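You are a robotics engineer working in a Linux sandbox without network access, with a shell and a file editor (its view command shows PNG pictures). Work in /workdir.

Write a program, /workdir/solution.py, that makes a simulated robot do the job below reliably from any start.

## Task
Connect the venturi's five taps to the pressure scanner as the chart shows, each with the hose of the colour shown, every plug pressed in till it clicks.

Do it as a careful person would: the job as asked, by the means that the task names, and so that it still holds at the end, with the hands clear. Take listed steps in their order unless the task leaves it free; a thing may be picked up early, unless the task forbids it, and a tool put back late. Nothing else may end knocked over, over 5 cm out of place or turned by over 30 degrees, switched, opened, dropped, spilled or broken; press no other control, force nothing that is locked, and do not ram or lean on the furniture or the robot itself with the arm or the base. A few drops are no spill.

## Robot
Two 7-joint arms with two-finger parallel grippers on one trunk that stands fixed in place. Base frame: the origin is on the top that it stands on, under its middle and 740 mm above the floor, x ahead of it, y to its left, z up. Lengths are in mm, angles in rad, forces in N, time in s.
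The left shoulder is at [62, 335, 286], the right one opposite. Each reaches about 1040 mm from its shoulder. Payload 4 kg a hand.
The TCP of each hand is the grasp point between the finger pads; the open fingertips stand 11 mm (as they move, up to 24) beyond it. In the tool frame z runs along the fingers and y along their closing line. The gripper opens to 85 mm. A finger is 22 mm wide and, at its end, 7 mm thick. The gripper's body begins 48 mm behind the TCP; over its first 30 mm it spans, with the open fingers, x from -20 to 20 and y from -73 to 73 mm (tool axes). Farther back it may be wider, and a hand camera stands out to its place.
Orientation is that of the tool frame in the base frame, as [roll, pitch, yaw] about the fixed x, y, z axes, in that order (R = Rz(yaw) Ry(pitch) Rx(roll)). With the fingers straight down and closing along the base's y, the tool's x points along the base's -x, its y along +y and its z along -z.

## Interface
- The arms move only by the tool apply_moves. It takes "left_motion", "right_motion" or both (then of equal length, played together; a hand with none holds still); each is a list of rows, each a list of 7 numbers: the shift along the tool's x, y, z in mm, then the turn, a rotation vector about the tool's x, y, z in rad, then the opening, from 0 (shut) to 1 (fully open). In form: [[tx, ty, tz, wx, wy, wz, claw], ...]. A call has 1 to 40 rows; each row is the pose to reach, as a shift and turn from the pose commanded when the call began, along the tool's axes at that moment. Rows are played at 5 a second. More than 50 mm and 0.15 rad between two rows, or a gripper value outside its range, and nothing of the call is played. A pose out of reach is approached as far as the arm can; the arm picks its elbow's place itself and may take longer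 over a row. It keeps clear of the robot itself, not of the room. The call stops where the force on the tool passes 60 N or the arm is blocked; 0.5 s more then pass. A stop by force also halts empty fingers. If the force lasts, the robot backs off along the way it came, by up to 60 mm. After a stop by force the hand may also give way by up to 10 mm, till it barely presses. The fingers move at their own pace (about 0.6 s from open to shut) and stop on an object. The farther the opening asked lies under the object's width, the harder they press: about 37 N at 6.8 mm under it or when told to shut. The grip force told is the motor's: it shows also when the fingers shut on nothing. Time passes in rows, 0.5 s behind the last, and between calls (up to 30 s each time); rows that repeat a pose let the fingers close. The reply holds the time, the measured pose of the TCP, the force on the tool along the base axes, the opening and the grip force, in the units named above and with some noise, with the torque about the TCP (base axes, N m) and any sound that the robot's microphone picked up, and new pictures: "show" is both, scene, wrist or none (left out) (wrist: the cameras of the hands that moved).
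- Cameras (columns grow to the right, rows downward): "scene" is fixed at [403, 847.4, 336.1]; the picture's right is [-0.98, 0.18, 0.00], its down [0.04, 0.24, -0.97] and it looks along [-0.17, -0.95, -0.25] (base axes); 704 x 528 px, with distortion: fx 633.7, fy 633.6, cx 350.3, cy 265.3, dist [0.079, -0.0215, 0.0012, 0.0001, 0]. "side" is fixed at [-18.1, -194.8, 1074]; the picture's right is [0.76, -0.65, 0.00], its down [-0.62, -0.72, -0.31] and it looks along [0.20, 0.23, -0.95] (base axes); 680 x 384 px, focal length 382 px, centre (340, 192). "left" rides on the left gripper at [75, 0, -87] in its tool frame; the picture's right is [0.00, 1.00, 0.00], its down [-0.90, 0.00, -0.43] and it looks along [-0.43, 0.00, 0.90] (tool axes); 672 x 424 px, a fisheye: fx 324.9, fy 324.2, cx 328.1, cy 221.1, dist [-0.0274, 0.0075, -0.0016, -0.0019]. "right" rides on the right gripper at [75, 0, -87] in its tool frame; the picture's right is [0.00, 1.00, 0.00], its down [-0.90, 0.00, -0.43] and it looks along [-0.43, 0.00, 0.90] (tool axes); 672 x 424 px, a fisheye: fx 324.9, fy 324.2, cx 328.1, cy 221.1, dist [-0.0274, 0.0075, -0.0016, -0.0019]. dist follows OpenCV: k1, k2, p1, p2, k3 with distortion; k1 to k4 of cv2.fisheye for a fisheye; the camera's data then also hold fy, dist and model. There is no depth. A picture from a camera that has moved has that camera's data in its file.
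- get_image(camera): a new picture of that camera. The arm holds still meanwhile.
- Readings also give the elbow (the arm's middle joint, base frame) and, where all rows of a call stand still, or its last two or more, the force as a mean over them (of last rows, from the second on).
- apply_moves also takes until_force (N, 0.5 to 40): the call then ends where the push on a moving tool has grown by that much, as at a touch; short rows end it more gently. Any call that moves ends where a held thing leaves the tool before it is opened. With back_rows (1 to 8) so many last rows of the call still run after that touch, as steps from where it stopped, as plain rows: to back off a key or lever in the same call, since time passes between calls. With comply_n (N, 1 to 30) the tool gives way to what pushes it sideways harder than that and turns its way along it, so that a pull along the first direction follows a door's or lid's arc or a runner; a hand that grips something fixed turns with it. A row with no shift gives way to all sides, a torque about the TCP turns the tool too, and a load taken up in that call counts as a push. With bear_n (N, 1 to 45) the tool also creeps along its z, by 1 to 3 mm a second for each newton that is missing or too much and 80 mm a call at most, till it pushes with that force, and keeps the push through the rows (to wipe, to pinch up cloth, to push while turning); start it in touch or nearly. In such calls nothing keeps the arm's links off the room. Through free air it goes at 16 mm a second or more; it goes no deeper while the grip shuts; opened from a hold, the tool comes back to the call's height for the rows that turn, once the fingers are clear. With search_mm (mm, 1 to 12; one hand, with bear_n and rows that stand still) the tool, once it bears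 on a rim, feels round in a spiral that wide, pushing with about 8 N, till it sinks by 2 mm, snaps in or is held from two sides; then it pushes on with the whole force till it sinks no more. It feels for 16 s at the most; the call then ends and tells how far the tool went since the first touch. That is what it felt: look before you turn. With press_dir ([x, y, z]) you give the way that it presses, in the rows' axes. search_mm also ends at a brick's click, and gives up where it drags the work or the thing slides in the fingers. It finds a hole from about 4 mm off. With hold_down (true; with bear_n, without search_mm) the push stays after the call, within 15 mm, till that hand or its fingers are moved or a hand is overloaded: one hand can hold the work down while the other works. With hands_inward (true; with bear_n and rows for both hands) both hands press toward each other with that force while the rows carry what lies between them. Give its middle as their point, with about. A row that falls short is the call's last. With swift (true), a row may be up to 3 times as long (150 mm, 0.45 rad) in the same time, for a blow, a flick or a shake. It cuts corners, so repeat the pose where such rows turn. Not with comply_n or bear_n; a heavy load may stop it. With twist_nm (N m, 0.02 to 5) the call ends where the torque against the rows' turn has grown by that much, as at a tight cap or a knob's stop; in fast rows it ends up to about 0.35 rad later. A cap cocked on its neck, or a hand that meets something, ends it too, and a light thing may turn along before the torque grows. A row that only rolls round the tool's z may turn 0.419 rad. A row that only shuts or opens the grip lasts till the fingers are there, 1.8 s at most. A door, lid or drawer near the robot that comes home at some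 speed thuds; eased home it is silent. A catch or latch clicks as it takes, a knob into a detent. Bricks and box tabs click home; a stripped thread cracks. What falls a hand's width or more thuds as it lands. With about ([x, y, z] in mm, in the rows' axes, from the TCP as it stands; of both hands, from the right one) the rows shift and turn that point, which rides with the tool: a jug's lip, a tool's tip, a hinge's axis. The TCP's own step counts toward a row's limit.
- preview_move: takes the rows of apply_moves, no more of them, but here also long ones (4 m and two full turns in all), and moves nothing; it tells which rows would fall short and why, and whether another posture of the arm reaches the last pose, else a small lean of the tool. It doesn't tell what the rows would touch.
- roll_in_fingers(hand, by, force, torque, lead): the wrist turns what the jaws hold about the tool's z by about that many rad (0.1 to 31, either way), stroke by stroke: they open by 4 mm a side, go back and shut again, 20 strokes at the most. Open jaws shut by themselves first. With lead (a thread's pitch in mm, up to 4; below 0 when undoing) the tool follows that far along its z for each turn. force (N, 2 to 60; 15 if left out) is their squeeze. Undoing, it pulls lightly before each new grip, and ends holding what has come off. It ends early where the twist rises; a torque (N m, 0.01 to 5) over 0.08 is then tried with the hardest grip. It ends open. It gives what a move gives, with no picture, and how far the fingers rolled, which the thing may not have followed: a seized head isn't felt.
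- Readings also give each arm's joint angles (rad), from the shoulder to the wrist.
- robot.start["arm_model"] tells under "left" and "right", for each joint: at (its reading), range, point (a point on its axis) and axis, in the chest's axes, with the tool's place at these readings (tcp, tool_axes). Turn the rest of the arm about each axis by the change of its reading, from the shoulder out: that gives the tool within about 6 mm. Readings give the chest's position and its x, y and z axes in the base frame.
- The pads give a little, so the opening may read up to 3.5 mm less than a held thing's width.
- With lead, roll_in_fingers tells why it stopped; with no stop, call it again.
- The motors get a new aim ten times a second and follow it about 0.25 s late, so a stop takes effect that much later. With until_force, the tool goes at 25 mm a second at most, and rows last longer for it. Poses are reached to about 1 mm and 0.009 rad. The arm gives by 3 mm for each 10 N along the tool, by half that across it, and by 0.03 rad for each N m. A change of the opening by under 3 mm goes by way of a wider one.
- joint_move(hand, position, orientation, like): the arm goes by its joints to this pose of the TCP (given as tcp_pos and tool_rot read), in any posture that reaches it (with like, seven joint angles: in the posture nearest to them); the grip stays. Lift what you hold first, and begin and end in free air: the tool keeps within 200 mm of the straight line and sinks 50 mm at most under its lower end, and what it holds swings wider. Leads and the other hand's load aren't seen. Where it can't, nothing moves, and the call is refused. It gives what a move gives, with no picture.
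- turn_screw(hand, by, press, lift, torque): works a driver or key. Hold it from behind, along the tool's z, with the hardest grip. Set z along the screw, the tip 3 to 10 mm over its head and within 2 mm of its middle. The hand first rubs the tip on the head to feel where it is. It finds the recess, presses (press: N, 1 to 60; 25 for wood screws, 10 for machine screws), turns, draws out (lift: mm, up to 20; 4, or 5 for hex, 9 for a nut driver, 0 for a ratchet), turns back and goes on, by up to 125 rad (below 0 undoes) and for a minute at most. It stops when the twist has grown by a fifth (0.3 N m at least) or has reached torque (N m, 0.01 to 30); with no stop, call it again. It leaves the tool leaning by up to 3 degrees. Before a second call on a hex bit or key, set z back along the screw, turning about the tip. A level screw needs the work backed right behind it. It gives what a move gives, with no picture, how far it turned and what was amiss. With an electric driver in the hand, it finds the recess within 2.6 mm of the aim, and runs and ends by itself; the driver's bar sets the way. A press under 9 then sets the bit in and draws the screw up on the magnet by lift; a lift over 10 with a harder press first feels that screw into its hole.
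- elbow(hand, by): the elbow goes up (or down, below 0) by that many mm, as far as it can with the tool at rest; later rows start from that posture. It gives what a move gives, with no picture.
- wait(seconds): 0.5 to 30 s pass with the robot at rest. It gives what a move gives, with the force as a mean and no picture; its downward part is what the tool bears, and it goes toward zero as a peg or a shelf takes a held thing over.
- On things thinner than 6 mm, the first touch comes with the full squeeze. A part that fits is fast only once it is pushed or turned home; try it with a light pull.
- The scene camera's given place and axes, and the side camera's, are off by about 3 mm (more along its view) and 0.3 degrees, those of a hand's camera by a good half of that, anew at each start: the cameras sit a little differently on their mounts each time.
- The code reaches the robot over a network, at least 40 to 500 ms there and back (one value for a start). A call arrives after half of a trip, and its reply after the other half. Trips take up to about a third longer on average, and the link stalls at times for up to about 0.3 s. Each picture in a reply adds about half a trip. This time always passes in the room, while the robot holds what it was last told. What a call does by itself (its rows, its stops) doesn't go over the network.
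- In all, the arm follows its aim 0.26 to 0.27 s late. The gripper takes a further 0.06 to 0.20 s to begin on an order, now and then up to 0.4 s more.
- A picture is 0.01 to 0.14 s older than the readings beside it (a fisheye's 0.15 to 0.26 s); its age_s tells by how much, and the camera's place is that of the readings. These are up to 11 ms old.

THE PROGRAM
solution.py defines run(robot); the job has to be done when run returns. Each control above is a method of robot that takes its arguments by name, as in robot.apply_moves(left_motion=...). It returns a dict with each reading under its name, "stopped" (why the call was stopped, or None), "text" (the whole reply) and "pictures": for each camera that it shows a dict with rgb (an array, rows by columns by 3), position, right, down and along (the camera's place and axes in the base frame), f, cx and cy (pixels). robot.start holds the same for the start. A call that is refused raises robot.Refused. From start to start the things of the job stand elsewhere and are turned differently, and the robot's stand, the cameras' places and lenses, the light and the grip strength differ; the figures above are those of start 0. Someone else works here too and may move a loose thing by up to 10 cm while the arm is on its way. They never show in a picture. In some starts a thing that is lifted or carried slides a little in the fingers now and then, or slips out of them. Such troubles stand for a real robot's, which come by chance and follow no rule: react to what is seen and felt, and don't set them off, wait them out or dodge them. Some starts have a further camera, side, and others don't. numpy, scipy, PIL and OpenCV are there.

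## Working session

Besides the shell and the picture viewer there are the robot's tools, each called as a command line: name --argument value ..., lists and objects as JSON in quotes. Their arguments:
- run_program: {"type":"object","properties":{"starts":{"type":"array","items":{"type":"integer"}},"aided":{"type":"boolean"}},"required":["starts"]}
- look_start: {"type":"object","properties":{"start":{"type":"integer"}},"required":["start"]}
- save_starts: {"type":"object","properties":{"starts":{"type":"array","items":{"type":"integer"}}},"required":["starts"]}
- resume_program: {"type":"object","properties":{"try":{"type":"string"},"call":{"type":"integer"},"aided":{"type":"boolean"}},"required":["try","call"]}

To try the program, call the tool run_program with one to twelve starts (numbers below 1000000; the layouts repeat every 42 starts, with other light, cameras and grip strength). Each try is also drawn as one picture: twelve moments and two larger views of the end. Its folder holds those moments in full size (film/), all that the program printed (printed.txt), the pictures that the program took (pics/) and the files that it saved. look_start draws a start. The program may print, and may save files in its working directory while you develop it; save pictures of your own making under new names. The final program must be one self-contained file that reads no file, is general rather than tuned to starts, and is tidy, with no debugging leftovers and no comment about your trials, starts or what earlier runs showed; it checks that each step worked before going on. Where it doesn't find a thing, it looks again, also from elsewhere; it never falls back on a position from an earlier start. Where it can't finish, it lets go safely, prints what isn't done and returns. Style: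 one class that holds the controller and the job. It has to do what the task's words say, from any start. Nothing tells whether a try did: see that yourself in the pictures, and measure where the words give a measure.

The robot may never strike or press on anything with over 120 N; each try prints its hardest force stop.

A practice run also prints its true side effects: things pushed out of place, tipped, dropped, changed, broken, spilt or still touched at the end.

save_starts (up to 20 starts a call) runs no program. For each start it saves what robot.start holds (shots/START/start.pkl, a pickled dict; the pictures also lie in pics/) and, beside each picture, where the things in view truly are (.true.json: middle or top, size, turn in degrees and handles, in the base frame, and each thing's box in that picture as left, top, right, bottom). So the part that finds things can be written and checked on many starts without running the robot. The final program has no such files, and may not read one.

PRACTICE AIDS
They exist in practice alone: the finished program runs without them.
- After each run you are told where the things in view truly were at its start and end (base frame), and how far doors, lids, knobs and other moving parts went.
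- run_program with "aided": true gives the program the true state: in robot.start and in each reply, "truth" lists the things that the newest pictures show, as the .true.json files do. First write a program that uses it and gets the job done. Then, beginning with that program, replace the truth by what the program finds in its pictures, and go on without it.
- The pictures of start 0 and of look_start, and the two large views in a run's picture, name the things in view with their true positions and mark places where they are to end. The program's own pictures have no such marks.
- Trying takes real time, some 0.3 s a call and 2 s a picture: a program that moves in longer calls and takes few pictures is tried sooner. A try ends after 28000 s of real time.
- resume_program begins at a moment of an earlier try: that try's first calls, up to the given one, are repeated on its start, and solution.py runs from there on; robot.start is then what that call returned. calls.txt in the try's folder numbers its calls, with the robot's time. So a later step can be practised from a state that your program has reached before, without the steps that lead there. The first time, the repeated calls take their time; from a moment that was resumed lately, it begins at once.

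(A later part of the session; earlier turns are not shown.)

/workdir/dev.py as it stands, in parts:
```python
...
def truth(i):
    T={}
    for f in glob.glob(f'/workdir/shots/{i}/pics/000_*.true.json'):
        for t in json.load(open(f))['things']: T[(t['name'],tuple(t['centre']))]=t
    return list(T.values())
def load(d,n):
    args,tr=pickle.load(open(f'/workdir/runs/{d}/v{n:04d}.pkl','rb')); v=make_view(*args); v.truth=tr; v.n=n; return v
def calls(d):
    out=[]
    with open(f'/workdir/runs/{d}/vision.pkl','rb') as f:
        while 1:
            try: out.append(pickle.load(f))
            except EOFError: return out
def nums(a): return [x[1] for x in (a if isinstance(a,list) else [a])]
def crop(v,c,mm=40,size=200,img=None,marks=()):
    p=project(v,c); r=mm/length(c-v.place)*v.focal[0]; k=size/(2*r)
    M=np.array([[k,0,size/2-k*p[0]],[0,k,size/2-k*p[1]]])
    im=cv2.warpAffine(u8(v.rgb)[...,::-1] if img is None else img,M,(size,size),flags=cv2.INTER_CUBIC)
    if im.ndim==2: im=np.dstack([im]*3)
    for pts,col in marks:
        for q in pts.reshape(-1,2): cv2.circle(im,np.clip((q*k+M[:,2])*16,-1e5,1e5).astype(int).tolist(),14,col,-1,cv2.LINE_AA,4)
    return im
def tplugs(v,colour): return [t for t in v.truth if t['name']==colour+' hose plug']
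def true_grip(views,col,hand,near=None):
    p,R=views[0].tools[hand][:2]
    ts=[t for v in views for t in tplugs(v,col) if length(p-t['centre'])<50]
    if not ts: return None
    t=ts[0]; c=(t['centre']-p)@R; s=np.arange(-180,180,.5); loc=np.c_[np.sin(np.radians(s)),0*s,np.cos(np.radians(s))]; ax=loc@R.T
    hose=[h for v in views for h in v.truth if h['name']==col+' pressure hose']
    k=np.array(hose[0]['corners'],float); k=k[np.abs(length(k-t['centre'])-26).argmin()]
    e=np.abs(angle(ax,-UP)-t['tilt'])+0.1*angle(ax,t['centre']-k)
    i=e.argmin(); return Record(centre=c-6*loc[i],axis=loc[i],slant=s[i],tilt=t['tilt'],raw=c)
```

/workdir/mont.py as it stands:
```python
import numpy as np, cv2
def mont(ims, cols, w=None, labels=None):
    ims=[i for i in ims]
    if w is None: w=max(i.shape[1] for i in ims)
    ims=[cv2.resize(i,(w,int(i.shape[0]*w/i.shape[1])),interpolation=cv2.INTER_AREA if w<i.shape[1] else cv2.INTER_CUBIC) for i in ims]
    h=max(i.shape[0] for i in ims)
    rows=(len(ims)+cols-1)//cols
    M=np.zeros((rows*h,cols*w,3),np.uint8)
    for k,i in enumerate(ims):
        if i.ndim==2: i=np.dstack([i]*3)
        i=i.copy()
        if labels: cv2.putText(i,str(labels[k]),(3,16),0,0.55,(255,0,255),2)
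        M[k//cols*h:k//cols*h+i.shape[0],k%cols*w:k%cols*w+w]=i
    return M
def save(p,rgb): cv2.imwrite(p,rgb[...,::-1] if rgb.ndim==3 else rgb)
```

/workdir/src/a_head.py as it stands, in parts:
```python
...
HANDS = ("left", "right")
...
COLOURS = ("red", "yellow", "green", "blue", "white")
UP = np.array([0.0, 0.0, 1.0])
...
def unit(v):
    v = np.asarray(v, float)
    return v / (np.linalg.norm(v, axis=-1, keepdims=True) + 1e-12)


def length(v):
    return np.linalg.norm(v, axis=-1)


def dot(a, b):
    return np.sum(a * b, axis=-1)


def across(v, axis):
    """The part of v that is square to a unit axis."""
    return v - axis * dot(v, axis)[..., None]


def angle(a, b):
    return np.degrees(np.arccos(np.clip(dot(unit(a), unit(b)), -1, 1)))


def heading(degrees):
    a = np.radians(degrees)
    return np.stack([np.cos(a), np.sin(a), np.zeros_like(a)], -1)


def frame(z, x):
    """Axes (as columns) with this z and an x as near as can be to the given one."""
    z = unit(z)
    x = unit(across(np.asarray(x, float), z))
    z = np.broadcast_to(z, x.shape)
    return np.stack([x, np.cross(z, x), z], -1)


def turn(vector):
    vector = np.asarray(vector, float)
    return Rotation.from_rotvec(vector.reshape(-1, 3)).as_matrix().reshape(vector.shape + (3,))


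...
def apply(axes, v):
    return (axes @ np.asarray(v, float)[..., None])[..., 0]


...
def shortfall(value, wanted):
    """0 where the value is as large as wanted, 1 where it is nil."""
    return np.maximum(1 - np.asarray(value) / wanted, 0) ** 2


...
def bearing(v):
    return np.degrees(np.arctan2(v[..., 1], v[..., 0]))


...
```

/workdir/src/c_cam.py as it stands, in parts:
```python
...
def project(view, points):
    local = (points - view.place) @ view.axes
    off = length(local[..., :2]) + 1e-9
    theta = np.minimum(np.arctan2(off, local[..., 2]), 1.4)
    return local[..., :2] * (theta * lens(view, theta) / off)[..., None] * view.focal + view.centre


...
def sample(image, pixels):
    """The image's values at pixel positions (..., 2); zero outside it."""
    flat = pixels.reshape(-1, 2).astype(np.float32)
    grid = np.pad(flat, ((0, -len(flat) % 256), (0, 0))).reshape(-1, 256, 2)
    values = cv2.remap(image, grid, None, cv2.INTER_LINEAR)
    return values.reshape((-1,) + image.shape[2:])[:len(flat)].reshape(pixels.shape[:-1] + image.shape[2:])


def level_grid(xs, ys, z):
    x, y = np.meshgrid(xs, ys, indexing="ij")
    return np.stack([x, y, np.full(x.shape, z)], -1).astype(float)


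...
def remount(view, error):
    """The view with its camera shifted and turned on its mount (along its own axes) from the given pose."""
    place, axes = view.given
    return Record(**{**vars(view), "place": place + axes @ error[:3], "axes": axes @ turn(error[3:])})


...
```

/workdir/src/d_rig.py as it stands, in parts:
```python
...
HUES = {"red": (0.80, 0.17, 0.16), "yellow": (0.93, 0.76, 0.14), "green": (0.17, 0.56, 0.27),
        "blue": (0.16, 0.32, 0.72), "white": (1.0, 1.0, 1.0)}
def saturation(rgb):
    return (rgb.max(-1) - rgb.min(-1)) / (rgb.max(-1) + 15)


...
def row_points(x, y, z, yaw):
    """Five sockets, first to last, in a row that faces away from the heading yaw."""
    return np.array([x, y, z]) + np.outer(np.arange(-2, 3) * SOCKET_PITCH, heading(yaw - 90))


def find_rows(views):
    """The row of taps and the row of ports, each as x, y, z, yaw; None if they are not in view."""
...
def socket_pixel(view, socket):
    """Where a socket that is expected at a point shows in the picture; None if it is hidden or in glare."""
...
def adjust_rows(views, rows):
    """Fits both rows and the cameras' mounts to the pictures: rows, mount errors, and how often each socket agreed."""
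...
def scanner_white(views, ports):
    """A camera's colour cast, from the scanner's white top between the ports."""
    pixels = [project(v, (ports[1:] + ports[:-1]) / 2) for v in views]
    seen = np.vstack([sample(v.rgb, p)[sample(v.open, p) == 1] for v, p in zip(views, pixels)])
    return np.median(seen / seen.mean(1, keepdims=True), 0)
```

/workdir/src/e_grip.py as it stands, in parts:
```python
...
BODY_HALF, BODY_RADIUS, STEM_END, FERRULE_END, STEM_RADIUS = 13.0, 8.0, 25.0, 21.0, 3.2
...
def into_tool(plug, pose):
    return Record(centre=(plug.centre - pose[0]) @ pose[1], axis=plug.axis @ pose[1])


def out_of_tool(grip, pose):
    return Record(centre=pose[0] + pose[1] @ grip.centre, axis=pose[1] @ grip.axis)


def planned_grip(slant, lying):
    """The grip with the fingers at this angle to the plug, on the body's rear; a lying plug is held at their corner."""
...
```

```bash
cd /workdir && cat > src/f_see.py <<'EOF'


# ---------------------------------------------------------------- finding plugs in pictures

# Half of a plug's outline. Columns: along the axis, aside, toward the camera (if the rear face shows, if the front
# face shows), rounding, outward aside, outward along, and whether the inside is brass.
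HALF_OUTLINE = np.array(
    [(s, 8, 0.5, 0.5, 0, 1, 0, 0) for s in (-9, -5, -1, 3, 6, 8.5, 11)]
    + [(11.8, 4.3, 5.3, -5.3, 1.2, 0.1, 1, 0), (11.8, 5.8, 3.5, -3.5, 1.2, 0.25, 0.97, 0),
       (11.8, 6.7, 1.2, -1.2, 1.2, 0.75, 0.65, 0), (-10.8, 5, -2.9, 2.9, 2.2, 0.3, -0.95, 0),
       (-10.8, 5.7, -1, 1, 2.2, 0.75, -0.65, 0)]
    + [(13, a, 6.7, 2.6, 0, 0, 1 - 2 * brass, brass) for a in (0.6, 1.8) for brass in (0, 1)]
    + [(-13, a, 3.4, 5.9, 0, 0, 2 * brass - 1, brass) for a in (0.8, 2.2) for brass in (0, 1)]
    + [(s, 3, 0, 0, 0, 1, 0, 1) for s in (17.5, 19, 20.5, 22)]
    + [(22.6, 0.5, 0, 0, 2.4, 0.1, 1, 1), (22.6, 0.6, 0, 0, 2.4, 0.45, 0.9, 1), (22.6, 0.6, 0, 0, 2.4, 0.8, 0.6, 1),
       (-16.5, 3.6, 0, 0, 0, 1, 0, 1)])
OUTLINE = np.vstack([HALF_OUTLINE, HALF_OUTLINE * [1, -1, 1, 1, 1, -1, 1, 1]])
BRASS = (0.75, 0.56, 0.18)


def ramp(value, low, high):
    return np.clip((value - low) / (high - low), 0, 1).astype(np.float32)


def likeness_to(rgb, hue):
    """How much each pixel has this hue, from 0 to 1."""
    if np.ptp(hue) == 0:
        return ramp(saturation(rgb), 0.22, 0.1) * ramp(rgb[..., 1], 25, 60)
    chroma = (rgb - rgb.mean(-1, keepdims=True)) / (rgb.max(-1, keepdims=True) + 10)
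    wanted = (hue - np.mean(hue)) / max(hue)
    return ramp((chroma @ unit(wanted) - 1.5 * length(across(chroma, unit(wanted)))) / length(wanted), 0.2, 0.65)


def layers_of(view, colour):
    return np.dstack([view.rgb, likeness_to(view.rgb, HUES[colour]), likeness_to(view.rgb, BRASS)])


def outline(view, centres, axes):
    """Pixels on the outlines of plugs, and the steps in the picture that lead 1 mm outward from them."""
    centre, axis = centres[:, None], axes[:, None]
    sight = unit(view.place - centre)
    side = unit(np.cross(axis, sight))
    along, aside, from_rear, from_front, rounding, out_aside, out_along = OUTLINE.T[:7, :, None]
    toward = np.where(dot(sight, axis)[..., None] < 0, from_rear, from_front)
    outward = out_aside * side + out_along * unit(across(axis, sight))
    points = centre + along * axis + aside * side + toward * np.cross(side, axis) + rounding * outward
    pixels = project(view, points)
    return pixels, project(view, points + outward) - pixels


def edge_evidence(layers, pixels, steps):
    """How much each outline pixel looks like the edge of the plug's body or of its brass, judged a step each way."""
    inner, outer = sample(layers, pixels - steps), sample(layers, pixels + steps)
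    inside, outside = (np.where(OUTLINE[:, 7], x[..., 4], x[..., 3]) for x in (inner, outer))
    change = inner[..., :3] - outer[..., :3]
    contrast = (length(change) + 2 * np.ptp(change, axis=-1)) / (length(inner[..., :3] + outer[..., :3]) + 60)
    return inside * (1 - 0.5 * outside) * contrast / (contrast + 0.08)


def refine_plug(views, layers, plug, prior):
    """Moves a plug till its outline lies on the edges in the pictures.

    The prior is a plug with basis (two directions across its axis, then the axis, as rows) and spread (in mm along
    these three, then in rad toward the first two).
    """
    def posed(x):
        return prior.centre + x[:, :3] @ prior.basis, apply(turn(np.cross(prior.axis, x[:, 3:] @ prior.basis[:2])), prior.axis)

    tilt = unit(across(plug.axis, prior.axis)) * np.radians(angle(plug.axis, prior.axis))
    x = np.r_[prior.basis @ (plug.centre - prior.centre), prior.basis[:2] @ tilt]
    shares = np.linspace(-1, 1, 25)[:, None]
    for reach in (3.0, 2.2, 1.5, 1.0, 0.7, 0.7):
        rows, misses, weights, scores = [], [], [], []
        for view, layer in zip(views, layers):
            pixels, steps = outline(view, *posed(x + 1e-3 * np.eye(6, 5, -1)))
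            normals, scale = unit(steps[0]), length(steps[0]).mean()
            offsets = shares * max(reach * scale, 1.5)
            line = pixels[0] + offsets[..., None] * normals
            evidence = edge_evidence(layer, line, normals * max(0.7 * scale, 1.5))
            change = sample(view.rgb, line + 0.8 * normals) - sample(view.rgb, line - 0.8 * normals)
            strength = (length(change) + 2 * np.ptp(change, axis=-1)) ** 2 * ndimage.maximum_filter1d(evidence, 7, 0)
            best = (strength ** 0.3 * evidence * (1 - 0.5 * shares ** 2)).argmax(0)
            peak = strength ** 2 * (np.abs(offsets - offsets[best, 0]) < 1.5) + 1e-9
            misses.append((peak * offsets).sum(0) / peak.sum(0))
            rows.append(dot(pixels[1:] - pixels[0], normals).T / 1e-3)
            weights.append(evidence.max(0) ** 2)
            scores.append(evidence[12].mean())
        rows, misses, weights = np.vstack(rows), np.hstack(misses), np.hstack(weights)
        step = np.zeros(5)
        for _ in range(4):
            trust = 3 * weights / (1 + ((misses - rows @ step) / reach) ** 2)
            step = np.linalg.solve((rows.T * trust) @ rows + np.diag(prior.spread ** -2.0),
                                   rows.T @ (trust * misses) - x / prior.spread ** 2)
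        x = x + step
    centre, axis = posed(x[None])
    return Record(centre=centre[0], axis=axis[0], score=np.mean(scores))


def prior_for(plug, across_first, spread):
    return Record(centre=plug.centre, axis=plug.axis, basis=frame(plug.axis, across_first).T, spread=np.array(spread))


def likely_plugs(views, layers, centres, axes, count):
    """Of all centres, each with all axes, the few that look most like a plug and lie apart."""
    blurred = [cv2.blur(layer[..., 3], (5, 5)) for layer in layers]
    centres = centres[np.mean([sample(b, project(v, centres)) for v, b in zip(views, blurred)], 0) > 0.45]
    if not len(centres):
        return []
    centres, axes = centres.repeat(len(axes), 0), np.tile(axes, (len(centres), 1))
    line = centres[:, None] + np.array([-8, 8, -17, 19, 22])[:, None] * axes[:, None]
    spine = sum(sample(layer[..., 3:], project(v, line)) for v, layer in zip(views, layers))
    keep = np.argsort(-spine[:, :2, 0].min(1) * (0.5 + spine[:, 2:, 1].sum(1)))[:6000]
    centres, axes, scores = centres[keep], axes[keep], 0
    for view, layer in zip(views, layers):
        pixels, steps = outline(view, centres, axes)
        scores = scores + edge_evidence(layer, pixels, 2 * steps).mean(1)
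    found = []
    while len(found) < count and scores.max() > 0:
        k = scores.argmax()
        found.append(Record(centre=centres[k], axis=axes[k]))
        scores[(length(centres - centres[k]) < 12) & (axes @ axes[k] > 0)] = 0
    return found


def best_plug(plugs, least=0.25):
    return max((p for p in plugs if p.score > least), key=lambda p: p.score, default=None)


def lying_plugs(view, colour):
    """The hose's plugs that are seen lying on the bench."""
    layers = [layers_of(view, colour)]
    grid = level_grid(np.arange(-100, 720, 2.5), np.arange(-520, 520, 2.5), BODY_RADIUS).reshape(-1, 3)
    grid = grid[(sample(view.open, project(view, grid)) == 1) & (angle(view.place - grid, UP) < 45)]
    guesses = likely_plugs([view], layers, grid, heading(np.arange(0, 360, 12.0)), 6)
    plugs = [refine_plug([view], layers, g, prior_for(g, UP, [0.5, 5, 5, 0.02, 0.3])) for g in guesses]
    found = []
    while len(found) < 2 and best_plug(plugs):
        found.append(best_plug(plugs))
        plugs = [p for p in plugs if length(p.centre - found[-1].centre) > 15]
    return found


def plug_near(views, colour, plug):
    """A closer fit of a plug that lies or stands about where it was seen."""
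    layers = [layers_of(v, colour) for v in views]
    span = np.arange(-16, 17, 2.0)
    centres = level_grid(span, span, 0).reshape(-1, 3) + plug.centre
    axes = apply(turn(np.outer(np.arange(-0.4, 0.41, 0.1), UP)), plug.axis)
    return best_plug(refine_plug(views, layers, g, prior_for(g, UP, [1, 5, 5, 0.03, 0.3]))
                     for g in likely_plugs(views, layers, centres, axes, 1))


def hanging_plug(views, colour, guess, reach):
    """The plug that hangs within reach (mm) of the guess."""
    layers = [layers_of(v, colour) for v in views]
    eye = views[-1].place
    sight, distance = frame(guess.centre - eye, UP), length(guess.centre - eye)
    span = np.arange(-reach, reach + 1, 2.5)
    depths = np.exp(np.arange(-reach, reach + 1, 0.06 * distance / len(views)) / distance)
    centres = eye + (depths[:, None, None, None] * level_grid(span, span, distance)).reshape(-1, 3) @ sight.T
    axes = unit(guess.axis + np.outer([-0.3, -0.15, 0, 0.15, 0.3], sight[:, 1]))
    return best_plug(refine_plug(views, layers, g, prior_for(g, sight[:, 2], [30, 10, 10, 0.2, 0.3]))
                     for g in likely_plugs(views, layers, centres, axes, 4))


def held_plug(views, colour, hand, guess):
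    """The grip that the hand has on its plug, seen by its own camera."""
    views = [v for v in views if v.hand == hand]
    layers, pose = [layers_of(v, colour) for v in views], views[0].tools[hand][:2]
    expected, sideways = out_of_tool(guess, pose), pose[1][:, 1]
    span = np.arange(-15, 16, 1.5)
    centres = expected.centre + level_grid(span, span, 0).reshape(-1, 3) @ frame(sideways, expected.axis).T
    axes = apply(turn(np.outer(np.arange(-0.4, 0.41, 0.1), sideways)), expected.axis)
    prior = prior_for(expected, sideways, [0.7, 5, 8, 0.02, 0.3])
    plug = best_plug(refine_plug(views, layers, g, prior) for g in [expected] + likely_plugs(views, layers, centres, axes, 1))
    return plug and Record(**vars(into_tool(plug, pose)), score=plug.score)


def hose_points(view, middle):
    """Points of the bench top round the middle on which a hose or a plug lies."""
    span = np.arange(-70, 71)
    grid = level_grid(middle[0] + span, middle[1] + span, middle[2])
    pixels = project(view, grid)
    rgb, seen = sample(view.rgb, pixels), sample(view.open, pixels) == 1
    relative = cv2.GaussianBlur(rgb / np.median(rgb[seen], 0), (0, 0), 1)
    return grid[seen & ((np.ptp(relative, axis=-1) > 0.25) | (relative[..., 2] > 1.2))]


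def finger_room(view, plug):
    """The opening with which the fingers fit between a lying plug and its neighbours, and a cost for a tight fit."""
    local = (hose_points(view, plug.centre) - plug.centre) @ frame(UP, plug.axis)
    beside = np.abs(local[(local[:, 0] > -24) & (local[:, 0] < 14), 1])
    free = beside[beside > 12.5].min(initial=50.0)
    return np.clip(2 * (free - 11), 25, 40), 20 * shortfall(free - 8, 20)
EOF
cat > e1.py <<'EOF'
from dev import *
def mark(v,p): return [(outline(v,p.centre[None],p.axis[None])[0],(255,0,255))]
ims=[];lab=[];E={}
for d,lim in (('009_start1',999),('009_start2',80),('009_start0',135)):
  for name,a,r in calls(d):
    if name!='held_plug' or r is None or nums(a[0])[0]>lim: continue
    V=[load(d,n) for n in nums(a[0])]; g=true_grip(V,a[1],a[2]); v=[x for x in V if x.hand==a[2]][0]
    k=(d[-1],a[1],a[2]); E.setdefault(k,[])
    if len(E[k])>=10: continue
    t=time.time(); p=held_plug(V,a[1],a[2],planned_grip(40 if g.slant<70 else 90,True))
    if p is None: print('NONE',k,v.n); continue
    B=frame(g.axis,[0,1,0]); tip=(p.centre+25*p.axis-g.centre-25*g.axis)@B
    E[k].append([*((p.centre+6*p.axis-g.raw)@B),np.degrees(np.arctan2(p.axis[0],p.axis[2]))-g.slant,tip[1],p.score])
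    if len(E[k])==2: P=out_of_tool(p,v.tools[a[2]]); ims.append(crop(v,P.centre+4*P.axis,28,300,marks=mark(v,P))); lab.append(v.n)
for k,e in E.items(): print(k,len(e),np.mean(e,0),np.std(e,0))
print(time.time()-t)
cv2.imwrite('tmp/a.png',mont(ims,5,300,lab))
EOF
python3 e1.py
```

```text
('1', 'red', 'right') 6 [ 0.48  0.04 -0.08  2.99 -0.95  0.78] [0.37 0.61 0.13 0.98 0.7  0.02]
('1', 'red', 'left') 5 [-0.8   1.29  0.93  5.7  -0.59  0.68] [0.04 0.35 0.35 2.31 0.76 0.12]
('1', 'white', 'left') 10 [ 1.08  0.06 -0.74  1.63 -0.48  0.62] [0.69 0.33 0.36 0.7  0.36 0.04]
('1', 'white', 'right') 10 [ 0.27 -0.51 -0.1   1.02 -0.85  0.69] [0.34 0.37 0.31 0.38 0.42 0.05]
('1', 'yellow', 'left') 10 [ 0.95  1.57 -0.4   6.87 -0.69  0.7 ] [0.9  1.23 0.34 5.7  0.97 0.01]
('1', 'yellow', 'right') 10 [0.16 2.86 1.2  3.4  1.74 0.71] [0.3  0.78 0.41 0.54 0.86 0.01]
('1', 'green', 'right') 10 [ 0.73  0.07 -0.09  3.39 -1.06  0.66] [0.27 0.8  0.46 1.62 1.01 0.05]
('1', 'green', 'left') 10 [-0.36  1.22  0.88  4.61 -0.3   0.62] [0.31 0.92 0.61 1.14 0.86 0.11]
('1', 'blue', 'left') 10 [ 1.55  0.38 -0.35  3.18 -0.68  0.68] [0.86 0.72 0.44 1.63 0.87 0.06]
('1', 'blue', 'right') 10 [0.26 1.2  0.43 3.53 0.03 0.7 ] [0.41 1.1  0.44 0.68 0.93 0.03]
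('2', 'red', 'right') 5 [-0.61  0.21 -0.55  2.01 -0.45  0.81] [0.1  0.33 0.46 0.45 0.33 0.02]
('0', 'red', 'right') 5 [-0.5   3.15  0.09  0.85  2.87  0.74] [0.2  1.97 1.84 2.6  1.41 0.04]
('0', 'red', 'left') 4 [0.41 3.7  1.48 3.33 2.6  0.75] [0.17 0.65 0.53 0.74 0.83 0.04]
0.1730654239654541
```

View /workdir/tmp/a.png

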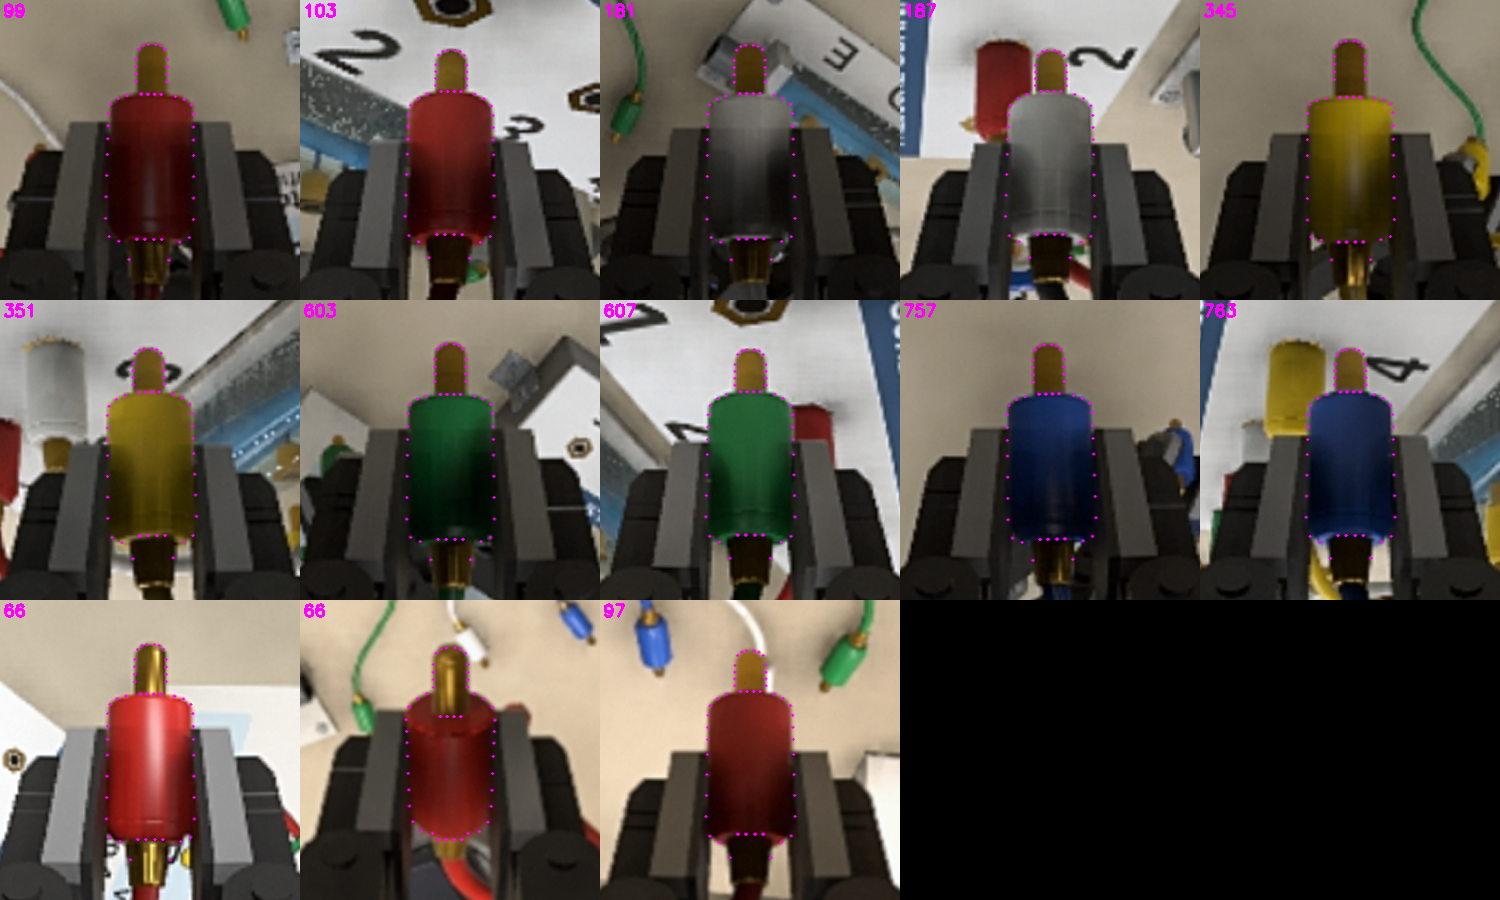

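```bash
cd /workdir && cat > e2.py <<'EOF'
from dev import *
# mean picture of the plug in its own frame, by view angle
G={}
def add(v,col,c,ax,kind):
    L=[layers_of(v,col)]; g=Record(centre=c,axis=ax)
    p=refine_plug([v],L,g,prior_for(g,v.place-c,[0.001,5,5,0.0001,0.1]))
    sight=unit(v.place-p.centre); th=angle(sight,p.axis)
    pix,st=outline(v,p.centre[None],p.axis[None]); t=np.linspace(-1.3,1.3,53)[:,None,None]
    n=unit(st[0]); line=pix[0]+t*st[0]
    ch=sample(v.rgb,line+.8*n)-sample(v.rgb,line-.8*n); s=length(ch)+2*np.ptp(ch,axis=-1)
    ev=edge_evidence(L[0],line,0.7*st[0]).max(0)
    off=t[s.argmax(0),0,0]; off[(ev<0.45)]=np.nan
    G.setdefault((kind,int(th//12*12)),[]).append(off.reshape(2,-1))
for d,lim in (('009_start1',999),('009_start2',80),('009_start0',135)):
  for name,a,r in calls(d):
    if name not in('held_plug','plug_near','hanging_plug') or r is None or nums(a[0])[0]>lim: continue
    V=[load(d,n) for n in nums(a[0])]
    if name=='held_plug':
        g=true_grip(V,a[1],a[2]); v=[x for x in V if x.hand==a[2]][0]
        if g.tilt<10: continue
        P=out_of_tool(g,v.tools[a[2]]); add(v,a[1],P.centre,P.axis,'held')
    elif name=='plug_near': add(V[0],a[1],r.centre,r.axis,'lie')
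    else:
        v=min(V,key=lambda v:v.place[2]); add(v,a[1],r.centre,r.axis,'hang')
ks=sorted(G); print([(k,len(G[k])) for k in ks])
import warnings; warnings.simplefilter('ignore')
M=np.array([np.nanmedian(np.vstack(G[k]),0) for k in ks]).T
for row,m in zip(HALF_OUTLINE,M): print(row[[0,1,5,6,7]],m)
EOF
python3 e2.py
```

```text
[(('hang', 84), 4), (('hang', 96), 7), (('hang', 108), 32), (('hang', 120), 6), (('held', 48), 3), (('held', 84), 2), (('held', 96), 14), (('held', 108), 10), (('lie', 60), 1), (('lie', 72), 1), (('lie', 84), 2), (('lie', 96), 10)]
[-9.  8.  1.  0.  0.] [-0.2  -0.1  -0.15  0.05 -0.42 -0.5  -0.42 -0.35 -0.45 -0.4  -0.25 -0.2 ]
[-5.  8.  1.  0.  0.] [-0.12 -0.07 -0.15  0.1  -0.2  -0.45 -0.5  -0.47 -0.48 -0.22 -0.3  -0.3 ]
[-1.  8.  1.  0.  0.] [-0.17 -0.05 -0.17  0.   -0.57 -0.55 -0.55 -0.17 -0.4  -0.47 -0.35 -0.28]
[3. 8. 1. 0. 0.] [-0.4  -0.1  -0.2   0.   -0.33 -0.55 -0.5  -0.45 -0.43 -0.3  -0.33 -0.3 ]
[6. 8. 1. 0. 0.] [-0.12 -0.17 -0.25 -0.1  -0.7  -0.17 -0.55 -0.3  -0.38 -0.4  -0.3  -0.3 ]
[8.5 8.  1.  0.  0. ] [-0.38 -0.17 -0.25 -0.35 -0.47  0.   -0.25 -0.2  -0.35 -0.35 -0.2  -0.25]
[11.  8.  1.  0.  0.] [-0.17 -0.22 -0.25 -0.3  -0.28 -0.25 -0.15 -0.2  -0.23 -0.35 -0.3  -0.22]
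[11.8  4.3  0.1  1.   0. ] [-0.03 -0.07 -0.2  -0.35 -0.1   0.   -0.05 -0.1  -0.12 -0.78 -0.25 -0.05]
[11.8   5.8   0.25  0.97  0.  ] [-0.1  -0.07 -0.1  -0.1  -0.15  0.03  0.05 -0.1  -0.1  -0.33 -0.28 -0.07]
[11.8   6.7   0.75  0.65  0.  ] [-0.17 -0.28 -0.15 -0.38 -0.18 -0.07  0.05 -0.1  -0.15 -0.57 -0.4  -0.15]
[-10.8    5.     0.3   -0.95   0.  ] [-0.33 -0.17 -0.05 -0.25 -0.62  0.05  0.05  0.   -0.82 -0.82 -0.17 -0.2 ]
[-10.8    5.7    0.75  -0.65   0.  ] [-1.05 -0.57 -0.65 -0.62 -0.53 -0.55 -0.75 -0.78 -1.05 -1.02 -0.95 -0.9 ]
[13.   0.6  0.   1.   0. ] [-0.47 -0.15  0.05  0.03  0.23  0.1   0.    0.05 -0.1   0.05   nan  0.1 ]
[13.   0.6  0.  -1.   1. ] [ 0.47  0.15 -0.05 -0.03 -0.22 -0.1   0.   -0.05  0.1    nan   nan -0.1 ]
[13.   1.8  0.   1.   0. ] [-0.47 -0.4   0.   -0.1  -0.1   0.1   0.   -0.07 -1.27 -0.6   0.22  0.03]
[13.   1.8  0.  -1.   1. ] [ 0.43  0.4   0.    0.1   0.1  -0.1   0.    0.08  1.28  0.6  -0.22 -0.03]
[-13.    0.8   0.   -1.    0. ] [-0.07 -0.15 -0.2  -0.35 -0.17  0.2   0.35 -0.05 -0.05 -0.15  1.    0.3 ]
[-13.    0.8   0.    1.    1. ] [ 0.08  0.18  0.2   0.35  0.18 -0.2  -0.4   0.1   0.05  0.15   nan -0.3 ]
[-13.    2.2   0.   -1.    0. ] [-0.1   0.1  -0.05  0.1  -0.3   0.4   0.1   0.1  -0.45 -0.35  1.05  0.1 ]
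[-13.    2.2   0.    1.    1. ] [ 0.1   0.05  0.05 -0.1   0.3    nan -0.1  -0.1   0.3   0.35   nan -0.1 ]
[17.5  3.   1.   0.   1. ] [-0.1  -0.1   0.05  0.4  -0.03 -0.1  -0.03 -0.05 -0.48 -1.3   0.03 -0.05]
[19.  3.  1.  0.  1.] [-0.15 -0.05 -0.05 -0.2  -0.03 -0.1  -0.03 -0.05 -0.52 -1.3   0.08 -0.05]
[20.5  3.   1.   0.   1. ] [-0.12  0.   -0.1  -0.3  -0.03 -0.1  -0.03 -0.05 -0.5  -0.78  0.08  0.  ]
[22.  3.  1.  0.  1.] [-0.1  -0.05 -0.1  -0.42 -0.05 -0.05 -0.07 -0.03 -0.17 -0.3   0.07  0.  ]
[22.6  0.5  0.1  1.   1. ] [ 0.25  0.38  0.22  0.12  0.18  0.6   0.4   0.33  0.13 -0.1   0.1   0.22]
[22.6   0.6   0.45  0.9   1.  ] [0.23 0.08 0.08 0.   0.15 0.4  0.35 0.13 0.08 0.03 0.05 0.15]
[22.6  0.6  0.8  0.6  1. ] [ 0.1  -0.05 -0.07 -0.33 -0.1   0.18  0.1  -0.03  0.05 -0.15 -0.02  0.1 ]
[-16.5   3.6   1.    0.    1. ] [-0.25 -0.1  -0.1   0.1    nan  0.2   0.05  0.05 -0.12 -0.22 -0.53 -0.17]
```

```bash
cd /workdir && python3 - <<'EOF'
p='src/f_see.py'; s=open(p).read()
a=s.index('HALF_OUTLINE = '); b=s.index('OUTLINE = np.vstack')
s=s[:a]+'''HALF_OUTLINE = np.array(
    [(s, 7.75, 0.5, 0.5, 0, 1, 0, 0) for s in (-8, -3, 2, 6, 8, 9.5, 11)]
    + [(11.8, 4.3, 4.9, -4.9, 1.2, 0.1, 1, 0), (11.8, 5.7, 3.2, -3.2, 1.2, 0.25, 0.97, 0),
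       (11.8, 6.5, 1.2, -1.2, 1.2, 0.75, 0.65, 0), (-10.8, 4.6, -2.7, 2.7, 2.2, 0.3, -0.95, 0),
       (-10.8, 4.9, -1, 1, 2.2, 0.8, -0.6, 0)]
    + [(13, a, 6.7, 2.6, 0, 0, 1 - 2 * brass, brass) for a in (0.6, 1.8) for brass in (0, 1)]
    + [(-13, a, 3.4, 5.9, 0, 0, 2 * brass - 1, brass) for a in (0.8, 2.2) for brass in (0, 1)]
    + [(s, 2.95, 0, 0, 0, 1, 0, 1) for s in (17.5, 19, 20.5, 22)]
    + [(22.9, 0.5, 0, 0, 2.4, 0.1, 1, 1), (22.8, 0.6, 0, 0, 2.4, 0.45, 0.9, 1), (22.6, 0.6, 0, 0, 2.4, 0.8, 0.6, 1),
       (-16.5, 3.6, 0, 0, 0, 1, 0, 1)])
'''+s[b:]
open(p,'w').write(s)
EOF
python3 e1.py; cat > e3.py <<'EOF'
from dev import *
def mark(v,p): return [(outline(v,p.centre[None],p.axis[None])[0],(255,0,255))]
rng=np.random.default_rng(0); ims=[];lab=[]
for d,lim in (('009_start1',999),('009_start0',135)):
  last=None
  for name,a,r in calls(d):
    if name!='hanging_plug' or r is None or nums(a[0])[0]>lim: continue
    if a[3]==last or a[3]==40: continue
    last=a[3]
    v=min([load(d,n) for n in nums(a[0])],key=lambda v:v.place[2])
    t=time.time(); p=hanging_plug([v],a[1],a[2],a[3])
    if p is None: print(v.n,'NONE'); ims.append(crop(v,r.centre,50)); lab.append(v.n); continue
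    B=frame(r.centre-v.place,UP); e=(p.centre-r.centre)@B
    print(d[-1],v.n,a[1],a[3],round(length(r.centre-v.place)),e.round(1),np.degrees((p.axis-r.axis)@B).round()[1:],round(p.score,2),round(time.time()-t,1))
    if length(e)>8: ims.append(crop(v,p.centre,50,marks=mark(v,p))); lab.append(v.n)
if ims: cv2.imwrite('tmp/a.png',mont(ims,6,200,lab))
EOF
python3 e3.py
cat > e4.py <<'EOF'
from dev import *
def tp(T,c):
    ps=np.array([t['centre'] for t in T if t['name']==c+' hose plug'])
    hs=[t for t in T if t['name']==c+' pressure hose']; out=[]
    for p in ps:
        k=np.array(hs[0]['corners']); k=k[length(k-p).argmin()]; a=unit(p-k); out.append(Record(centre=p-6*a,axis=a))
    return out
def report(tag,v,c,T):
    t=time.time(); ps=lying_plugs(v,c); tr=tp(T,c); o=[]
    for p in ps:
        q=min(tr,key=lambda q:length(q.centre-p.centre)); e=length(q.centre-p.centre)
        o.append(f'{p.score:.2f}/{e:.1f}/{angle(p.axis,q.axis):.0f}'+(f'FALSE{p.centre[:2].round()}' if e>6 or angle(p.axis,q.axis)>20 else ''))
    return c[0]+f"({sum(sample(v.open,project(v,q.centre[None]))[0]==1 for q in tr)}) "+' '.join(o)
if __name__=='__main__':
  for s in (3,4,7,11,16,17):
    V=views(f'runs/008_start{s}'); rows=find_rows(V[1:3]); rows,err,ag=adjust_rows(V[1:6],rows)
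    v=remount(V[6],err['right']); v.rgb=(v.rgb/scanner_white(V[4:6],row_points(*rows[1]))).astype(np.float32)
    t=time.time(); print(s,*[report(s,v,c,truth(s)) for c in COLOURS],round(time.time()-t))
  for d in ('009_start0','009_start1','009_start2'):
    for name,a,r in calls(d):
        if name=='lying_plugs': v=load(d,a[0][1]); print(d,v.n,*[report(d,v,c,v.truth) for c in {a[1],'white'} if tp(v.truth,c) and tp(v.truth,c)[0].centre[2]<20])
EOF
python3 e4.py
```

```text
('1', 'red', 'right') 6 [ 0.49 -0.47 -0.29  1.62 -1.01  0.81] [0.35 0.5  0.11 0.96 0.63 0.02]
('1', 'red', 'left') 5 [-0.83 -0.55 -0.06  3.14 -1.59  0.72] [0.05 0.3  0.38 2.17 0.6  0.12]
('1', 'white', 'left') 10 [ 1.15 -0.74 -1.07 -0.35 -0.63  0.63] [0.71 0.33 0.35 0.68 0.39 0.04]
('1', 'white', 'right') 10 [ 0.27 -1.62 -0.69 -0.73 -1.38  0.72] [0.35 0.44 0.32 0.38 0.46 0.05]
('1', 'yellow', 'left') 10 [ 0.93  0.3  -0.68  1.5  -0.19  0.72] [0.89 0.52 0.31 0.87 0.53 0.  ]
('1', 'yellow', 'right') 10 [ 0.23 -0.35 -0.3  -0.33 -0.24  0.73] [0.29 0.39 0.34 0.75 0.55 0.02]
('1', 'green', 'right') 10 [ 0.73 -0.15 -0.21  2.16 -0.87  0.7 ] [0.25 0.7  0.45 1.56 0.93 0.05]
('1', 'green', 'left') 10 [-0.38 -0.6  -0.14  2.48 -1.43  0.67] [0.31 0.61 0.34 1.22 0.59 0.11]
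('1', 'blue', 'left') 10 [ 1.55 -0.38 -0.7   1.59 -0.91  0.73] [0.79 0.66 0.39 1.55 0.77 0.06]
('1', 'blue', 'right') 10 [ 0.22 -0.1  -0.24  1.64 -0.64  0.75] [0.41 0.8  0.28 0.49 0.73 0.04]
('2', 'red', 'right') 5 [-0.7  -0.41 -0.78  0.61 -0.61  0.84] [0.09 0.23 0.44 0.47 0.29 0.01]
('0', 'red', 'right') 5 [-0.5   1.4   0.32  0.83  1.12  0.77] [0.21 1.6  0.83 0.91 1.33 0.05]
('0', 'red', 'left') 4 [0.38 1.53 0.3  0.7  1.29 0.79] [0.18 0.59 0.31 0.56 0.76 0.04]
0.17096233367919922
1 76 red 100 273 [-0.4  1.3  1.3] [-1. -1.] 0.8 0.3
1 90 red 25 173 [0.5 1.1 0.6] [1. 1.] 0.8 0.1
1 94 red 15 128 [ 0.6  1.  -0.7] [1. 0.] 0.83 0.1
1 163 white 100 263 [-0.3  1.4 -0.5] [-1.  0.] 0.7 0.4
1 174 white 25 174 [ 0.1  0.2 -2. ] [-1.  2.] 0.65 0.2
1 178 white 15 129 [-0.1  0.1 -2. ] [-1.  2.] 0.62 0.1
1 306 yellow 100 262 [0.2 1.  0.2] [ 1. -0.] 0.59 0.3
1 320 yellow 25 174 [-0.   0.7 -2.6] [1. 2.] 0.68 0.2
1 324 yellow 15 129 [-0.5 -0.4 -2. ] [-0.  0.] 0.7 0.1
1 495 yellow 100 227 [ 0.7  1.2 -3.8] [-1.  1.] 0.64 0.2
1 506 yellow 25 173 [ 0.2  1.9 -1.6] [-0. -1.] 0.7 0.2
1 510 yellow 15 126 [ 0.1  1.6 -1.5] [-0. -0.] 0.73 0.1
1 580 green 100 260 [0.5 1.  6.2] [ 1. -2.] 0.71 0.3
1 591 green 25 178 [0.1 0.4 0.2] [-1. -1.] 0.66 0.1
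1 598 green 15 128 [ 0.1  0.2 -1. ] [-1. -1.] 0.72 0.1
1 739 blue 100 274 [-0.1  0.9  7.7] [ 1. -2.] 0.76 0.3
1 750 blue 25 174 [0.5 0.7 1.9] [ 0. -2.] 0.73 0.1
1 754 blue 15 128 [0.5 0.3 1.2] [ 1. -1.] 0.72 0.1
0 74 red 100 210 [1.  0.6 1.1] [ 2. -2.] 0.81 0.3
0 85 red 25 169 [ 0.2 -0.1  3.4] [-0. -1.] 0.82 0.1
0 89 red 15 124 [ 0.6 -0.3  1.6] [-0.  0.] 0.81 0.1
0 108 red 100 288 [-0.   1.1 10.8] [ 2. -3.] 0.75 0.3
0 119 red 25 177 [0.5 0.5 3.1] [ 1. -1.] 0.75 0.1
0 123 red 15 130 [0.5 0.3 1.1] [2. 0.] 0.76 0.1Traceback (most recent call last):
  File "/workdir/e4.py", line 18, in <module>
    t=time.time(); print(s,*[report(s,v,c,truth(s)) for c in COLOURS],round(time.time()-t))
                             ~~~~~~^^^^^^^^^^^^^^^^
  File "/workdir/e4.py", line 9, in report
    t=time.time(); ps=lying_plugs(v,c); tr=tp(T,c); o=[]
                      ~~~~~~~~~~~^^^^^
  File "/workdir/src/f_see.py", line 134, in lying_plugs
    guesses = likely_plugs([view], layers, grid, heading(np.arange(0, 360, 12.0)), 6)
  File "/workdir/src/f_see.py", line 111, in likely_plugs
    spine = sum(sample(layer[..., 3:], project(v, line)) for v, layer in zip(views, layers))
  File "/workdir/src/f_see.py", line 111, in <genexpr>
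    spine = sum(sample(layer[..., 3:], project(v, line)) for v, layer in zip(views, layers))
                ~~~~~~^^^^^^^^^^^^^^^^^^^^^^^^^^^^^^^^^^
  File "/workdir/src/c_cam.py", line 32, in sample
    values = cv2.remap(image, grid, None, cv2.INTER_LINEAR)
cv2.error: OpenCV(4.12.0) /io/opencv/modules/imgproc/src/imgwarp.cpp:1713: error: (-215:Assertion failed) dst.cols < SHRT_MAX && dst.rows < SHRT_MAX && src.cols < SHRT_MAX && src.rows < SHRT_MAX in function 'remap'
```

```bash
cd /workdir && python3 - <<'EOF'
p='src/f_see.py'; s=open(p).read()
s=s.replace('''def outline(view''','''def bench_layers(view, colour):
    """Like layers_of, for a view from above, where white counts only if it is brighter than its surroundings."""
    layers = layers_of(view, colour)
    if colour == "white":
        blue = view.rgb[..., 2].clip(0, 255)
        layers[..., 3] *= ramp(blue / (cv2.medianBlur(blue.astype(np.uint8), 121) + 1.0), 1.06, 1.2)
    return layers


def outline(view''')
s=s.replace("layers = [layers_of(view, colour)]\n    grid","layers = [bench_layers(view, colour)]\n    grid")
s=s.replace('''seen."""
    layers = [layers_of(v, colour) for v in views]''','''seen."""
    layers = [bench_layers(v, colour) for v in views]''')
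open(p,'w').write(s)
EOF
sed -i 's/% 256), (0, 0))).reshape(-1, 256, 2)/% 1024), (0, 0))).reshape(-1, 1024, 2)/' src/c_cam.py; python3 e4.py
```

```text
3 r(1) 0.77/0.2/0 0.33/35.5/34FALSE[360. -13.] y(2) 0.72/1.0/1 0.70/1.4/1 g(1) 0.66/0.3/0 b(2) 0.77/1.1/0 0.74/1.1/0 w(2) 0.61/0.9/1 0.61/0.2/1 2
4 r(2) 0.82/1.0/2 0.81/1.1/0 y(1) 0.71/1.7/1 0.42/23.9/176FALSE[ 179. -319.] g(2) 0.70/0.7/1 0.67/1.4/0 b(2) 0.76/1.0/0 0.74/0.8/2 w(2) 0.67/0.9/1 0.64/1.0/0 2
7 r(2) 0.67/0.8/0 0.64/0.9/1 y(2) 0.66/1.2/180FALSE[ 234. -279.] 0.64/1.8/180FALSE[ 438. -199.] g(1) 0.41/1.6/1 b(2) 0.61/1.3/1 0.56/1.0/1 w(2) 0.54/1.2/2 0.43/2.1/4 1
11 r(2) 0.80/0.4/1 0.80/1.0/2 y(1) 0.68/1.2/1 0.40/25.7/173FALSE[ 180. -368.] g(2) 0.69/0.9/1 0.65/1.1/1 b(2) 0.76/1.1/0 0.67/0.9/1 w(2) 0.68/1.1/0 0.41/0.9/1 1
16 r(2) 0.81/0.9/0 0.75/1.4/1 y(2) 0.68/0.6/179FALSE[ 262. -313.] 0.68/1.5/2 g(2) 0.62/1.4/1 0.57/1.2/1 b(2) 0.75/0.6/1 0.74/0.5/2 w(2) 0.66/2.0/2 0.52/1.5/1 1
17 r(2) 0.75/2.0/1 0.72/1.8/0 y(2) 0.68/2.6/2 0.68/1.3/1 g(2) 0.61/1.8/5 0.52/2.3/1 b(2) 0.67/2.1/1 0.61/2.3/1 w(2) 0.59/1.5/0 0.52/2.9/1 2
009_start0 49 w(2) 0.61/1.3/1 0.51/2.4/7 r(2) 0.78/1.2/0 0.72/1.2/2
009_start0 52 w(2) 0.61/1.7/1 0.46/2.6/3 r(2) 0.75/2.2/1 0.63/2.3/2
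009_start1 53 w(2) 0.64/1.9/1 0.59/1.8/1 r(2) 0.83/1.1/0 0.78/1.0/0
009_start1 137 w(2) 0.67/1.1/0 0.67/1.7/1
009_start1 282 y(2) 0.70/0.6/4 0.65/1.5/1
009_start1 562 g(2) 0.71/1.8/1 0.69/1.3/1
009_start1 715 b(1) 0.80/1.5/2 0.35/465.6/70FALSE[559.  85.]
009_start2 50 w(2) 0.63/1.0/1 0.59/2.3/8 r(2) 0.84/1.6/4 0.81/0.7/1
```

```bash
cd /workdir && python3 - <<'EOF'
p='src/f_see.py'; s=open(p).read()
s=s.replace('''    return Record(centre=centre[0], axis=axis[0], score=np.mean(scores))
''','''    tails = [hose_behind(view, layer, centre[0], axis[0]) for view, layer in zip(views, layers)]
    return Record(centre=centre[0], axis=axis[0], score=np.mean(scores) + 0.1 * np.mean(tails))
''')
s=s.replace('''def refine_plug(''','''def hose_behind(view, layers, centre, axis):
    """1 if the hose leaves a plug at its rear and not at its tip, -1 if it is the other way round."""
    aside = np.outer(np.arange(-6, 7), unit(np.cross(axis, view.place - centre)))
    rear, tip = (sample(layers, project(view, centre + s * axis + aside))[:, 3].max() for s in (-31, 31))
    return rear - tip


def refine_plug(''')
s=s.replace("least=0.25","least=0.42")
open(p,'w').write(s)
EOF
python3 e4.py | grep -o '[a-z]([0-9]) [^(]*FALSE[^]]*]'; cat > e5.py <<'EOF'
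from dev import *
def survey(d):
    for name,a,r in calls(d):
        if name=='adjust_rows': return [load(d,n) for n in nums(a[0])],a[1]
def sets():
    for s in (3,4,7,11,16,17):
        V=views(f'runs/008_start{s}'); yield s,V[1:6],find_rows(V[1:3])
    for s in (0,1,2): yield (s,*survey(f'009_start{s}'))
if __name__=='__main__':
  ims=[]
  for s,V,rows0 in sets():
    rows,err,ag=adjust_rows(V,rows0)
    true=np.round(rows[:,:2]/5)*5
    S=np.vstack([row_points(*r) for r in rows]); obs=[(i,k,socket_pixel(remount(v,err[v.hand]),p)) for i,v in enumerate(V) for k,p in enumerate(S)]; obs=[o for o in obs if o[2] is not None]
    def f(x):
        S=np.vstack([row_points(*true[j],x[12+j],0) for j in (0,1)]); M=[remount(v,x[:12].reshape(2,6)[HANDS.index(v.hand)]) for v in V]
        return np.array([project(M[i],S[k])-p for i,k,p in obs]).ravel()
    sp=np.r_[[1.5,1.5,2.5,.003,.003,.003]*2,3,3]; x0=np.r_[np.zeros(12),50,50]
    x=least_squares(lambda x:np.r_[f(x)/0.3,(x-x0)/sp],x0,loss='soft_l1',x_scale=sp).x
    print(s,'err',(rows[:,:2]-true).ravel(),'z',rows[:,2],'| fixed z',x[12:],'res',np.median(np.abs(f(x))).round(2),'L',x[:3],x[3:6]*1e3,'R',x[6:9],x[9:12]*1e3)
    if s<3: print('   tops',[(v.hand[0],(v.place-S.mean(0)).round(),round(bearing(-v.axes[:,1]))) for v in V])
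    if s==1:
      for i,k,p in obs:
        if k in (1,3,6,8): ims.append(crop(V[i],S[k],13,160,marks=[(p,(255,0,255))]))
  cv2.imwrite('tmp/a.png',mont(ims,8,160))
EOF
python3 e5.py
```

```text
3 err [0.57 0.87 0.62 0.59] z [48.95 47.16] | fixed z [52.09 50.94] res 0.24 L [-0.47 -2.86  1.04] [-11.99  -0.09  -2.34] R [ 0.33  0.1  -4.04] [ 0.81 -0.23 -0.62]
4 err [-1.25 -0.09 -1.23 -0.47] z [51.64 49.98] | fixed z [52.18 49.22] res 0.31 L [ 0.69  2.94 -0.6 ] [15.03  1.   -2.88] R [ 0.87 -1.63 -0.13] [-0.44 -1.63 -9.31]
7 err [ 0.53 -0.95  0.75 -1.26] z [50.23 48.87] | fixed z [43.6  42.82] res 0.28 L [ 1.81 -2.86  5.09] [-10.02  -2.8   -4.85] R [3.39 0.71 5.02] [-0.63  0.44 -3.76]
11 err [0.77 0.69 0.81 0.22] z [49.46 47.71] | fixed z [51.3  50.88] res 0.28 L [-0.42 -1.34 -0.13] [-6.45  0.21 -1.95] R [-2.46 -0.15 -2.83] [-4.99  0.77  2.18]
16 err [ 1.04 -0.43  1.08 -0.81] z [49.54 47.8 ] | fixed z [46.81 46.47] res 0.28 L [-1.13 -2.18  1.99] [-5.47  1.2  -4.37] R [ 1.65  1.02 -0.32] [-2.3  -1.52 -3.41]
17 err [-1.27 -0.58 -1.38 -0.61] z [51.42 49.7 ] | fixed z [51.03 48.53] res 0.33 L [1.49 5.57 1.64] [14.99 -0.05 -6.87] R [-0.84 -2.02  1.21] [ 0.81 -2.38 -0.52]
0 err [0.75 0.69 0.77 0.31] z [49.72 48.02] | fixed z [50.32 48.96] res 0.2 L [-0.32  0.13  1.86] [ 0.68  1.57 -1.41] R [-0.28 -0.92 -3.66] [-1.66  7.9  -3.37]
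   tops [('l', array([ 53., 163., 277.]), 13), ('l', array([   2., -108.,  251.]), -172), ('l', array([-112.,  -14.,  251.]), 29), ('r', array([  12., -129.,  252.]), -5), ('r', array([-33.,  73., 238.]), 160), ('r', array([-108.,   -2.,  253.]), 38)]
1 err [-0.31  1.1  -0.36  0.86] z [50.79 48.87] | fixed z [50.98 48.73] res 0.34 L [ 0.14 -0.17  1.4 ] [-0.36 -0.2  -0.43] R [ 0.47  0.69 -1.48] [ 2.94  3.2  -0.7 ]
   tops [('l', array([ 64., 111., 236.]), 7), ('l', array([   2., -108.,  251.]), -172), ('l', array([-101.,  -36.,  252.]), 33), ('r', array([  11., -131.,  250.]), -5), ('r', array([-33.,  72., 237.]), 160), ('r', array([-106.,   -2.,  249.]), -8)]
2 err [-0.28 -0.88 -0.17 -1.14] z [50.18 48.73] | fixed z [49.   47.72] res 0.3 L [-1.32  2.64 -2.42] [ 1.18 -1.29 -3.84] R [ 1.19 -1.94  6.35] [-2.11 -3.47 -2.34]
   tops [('l', array([ 34., 126., 257.]), -18), ('l', array([   3., -110.,  251.]), -172), ('l', array([-38., -17., 281.]), 4), ('r', array([  14., -132.,  251.]), -4), ('r', array([  8.,  12., 247.]), 153), ('r', array([-109.,   -1.,  250.]), 20)]
```

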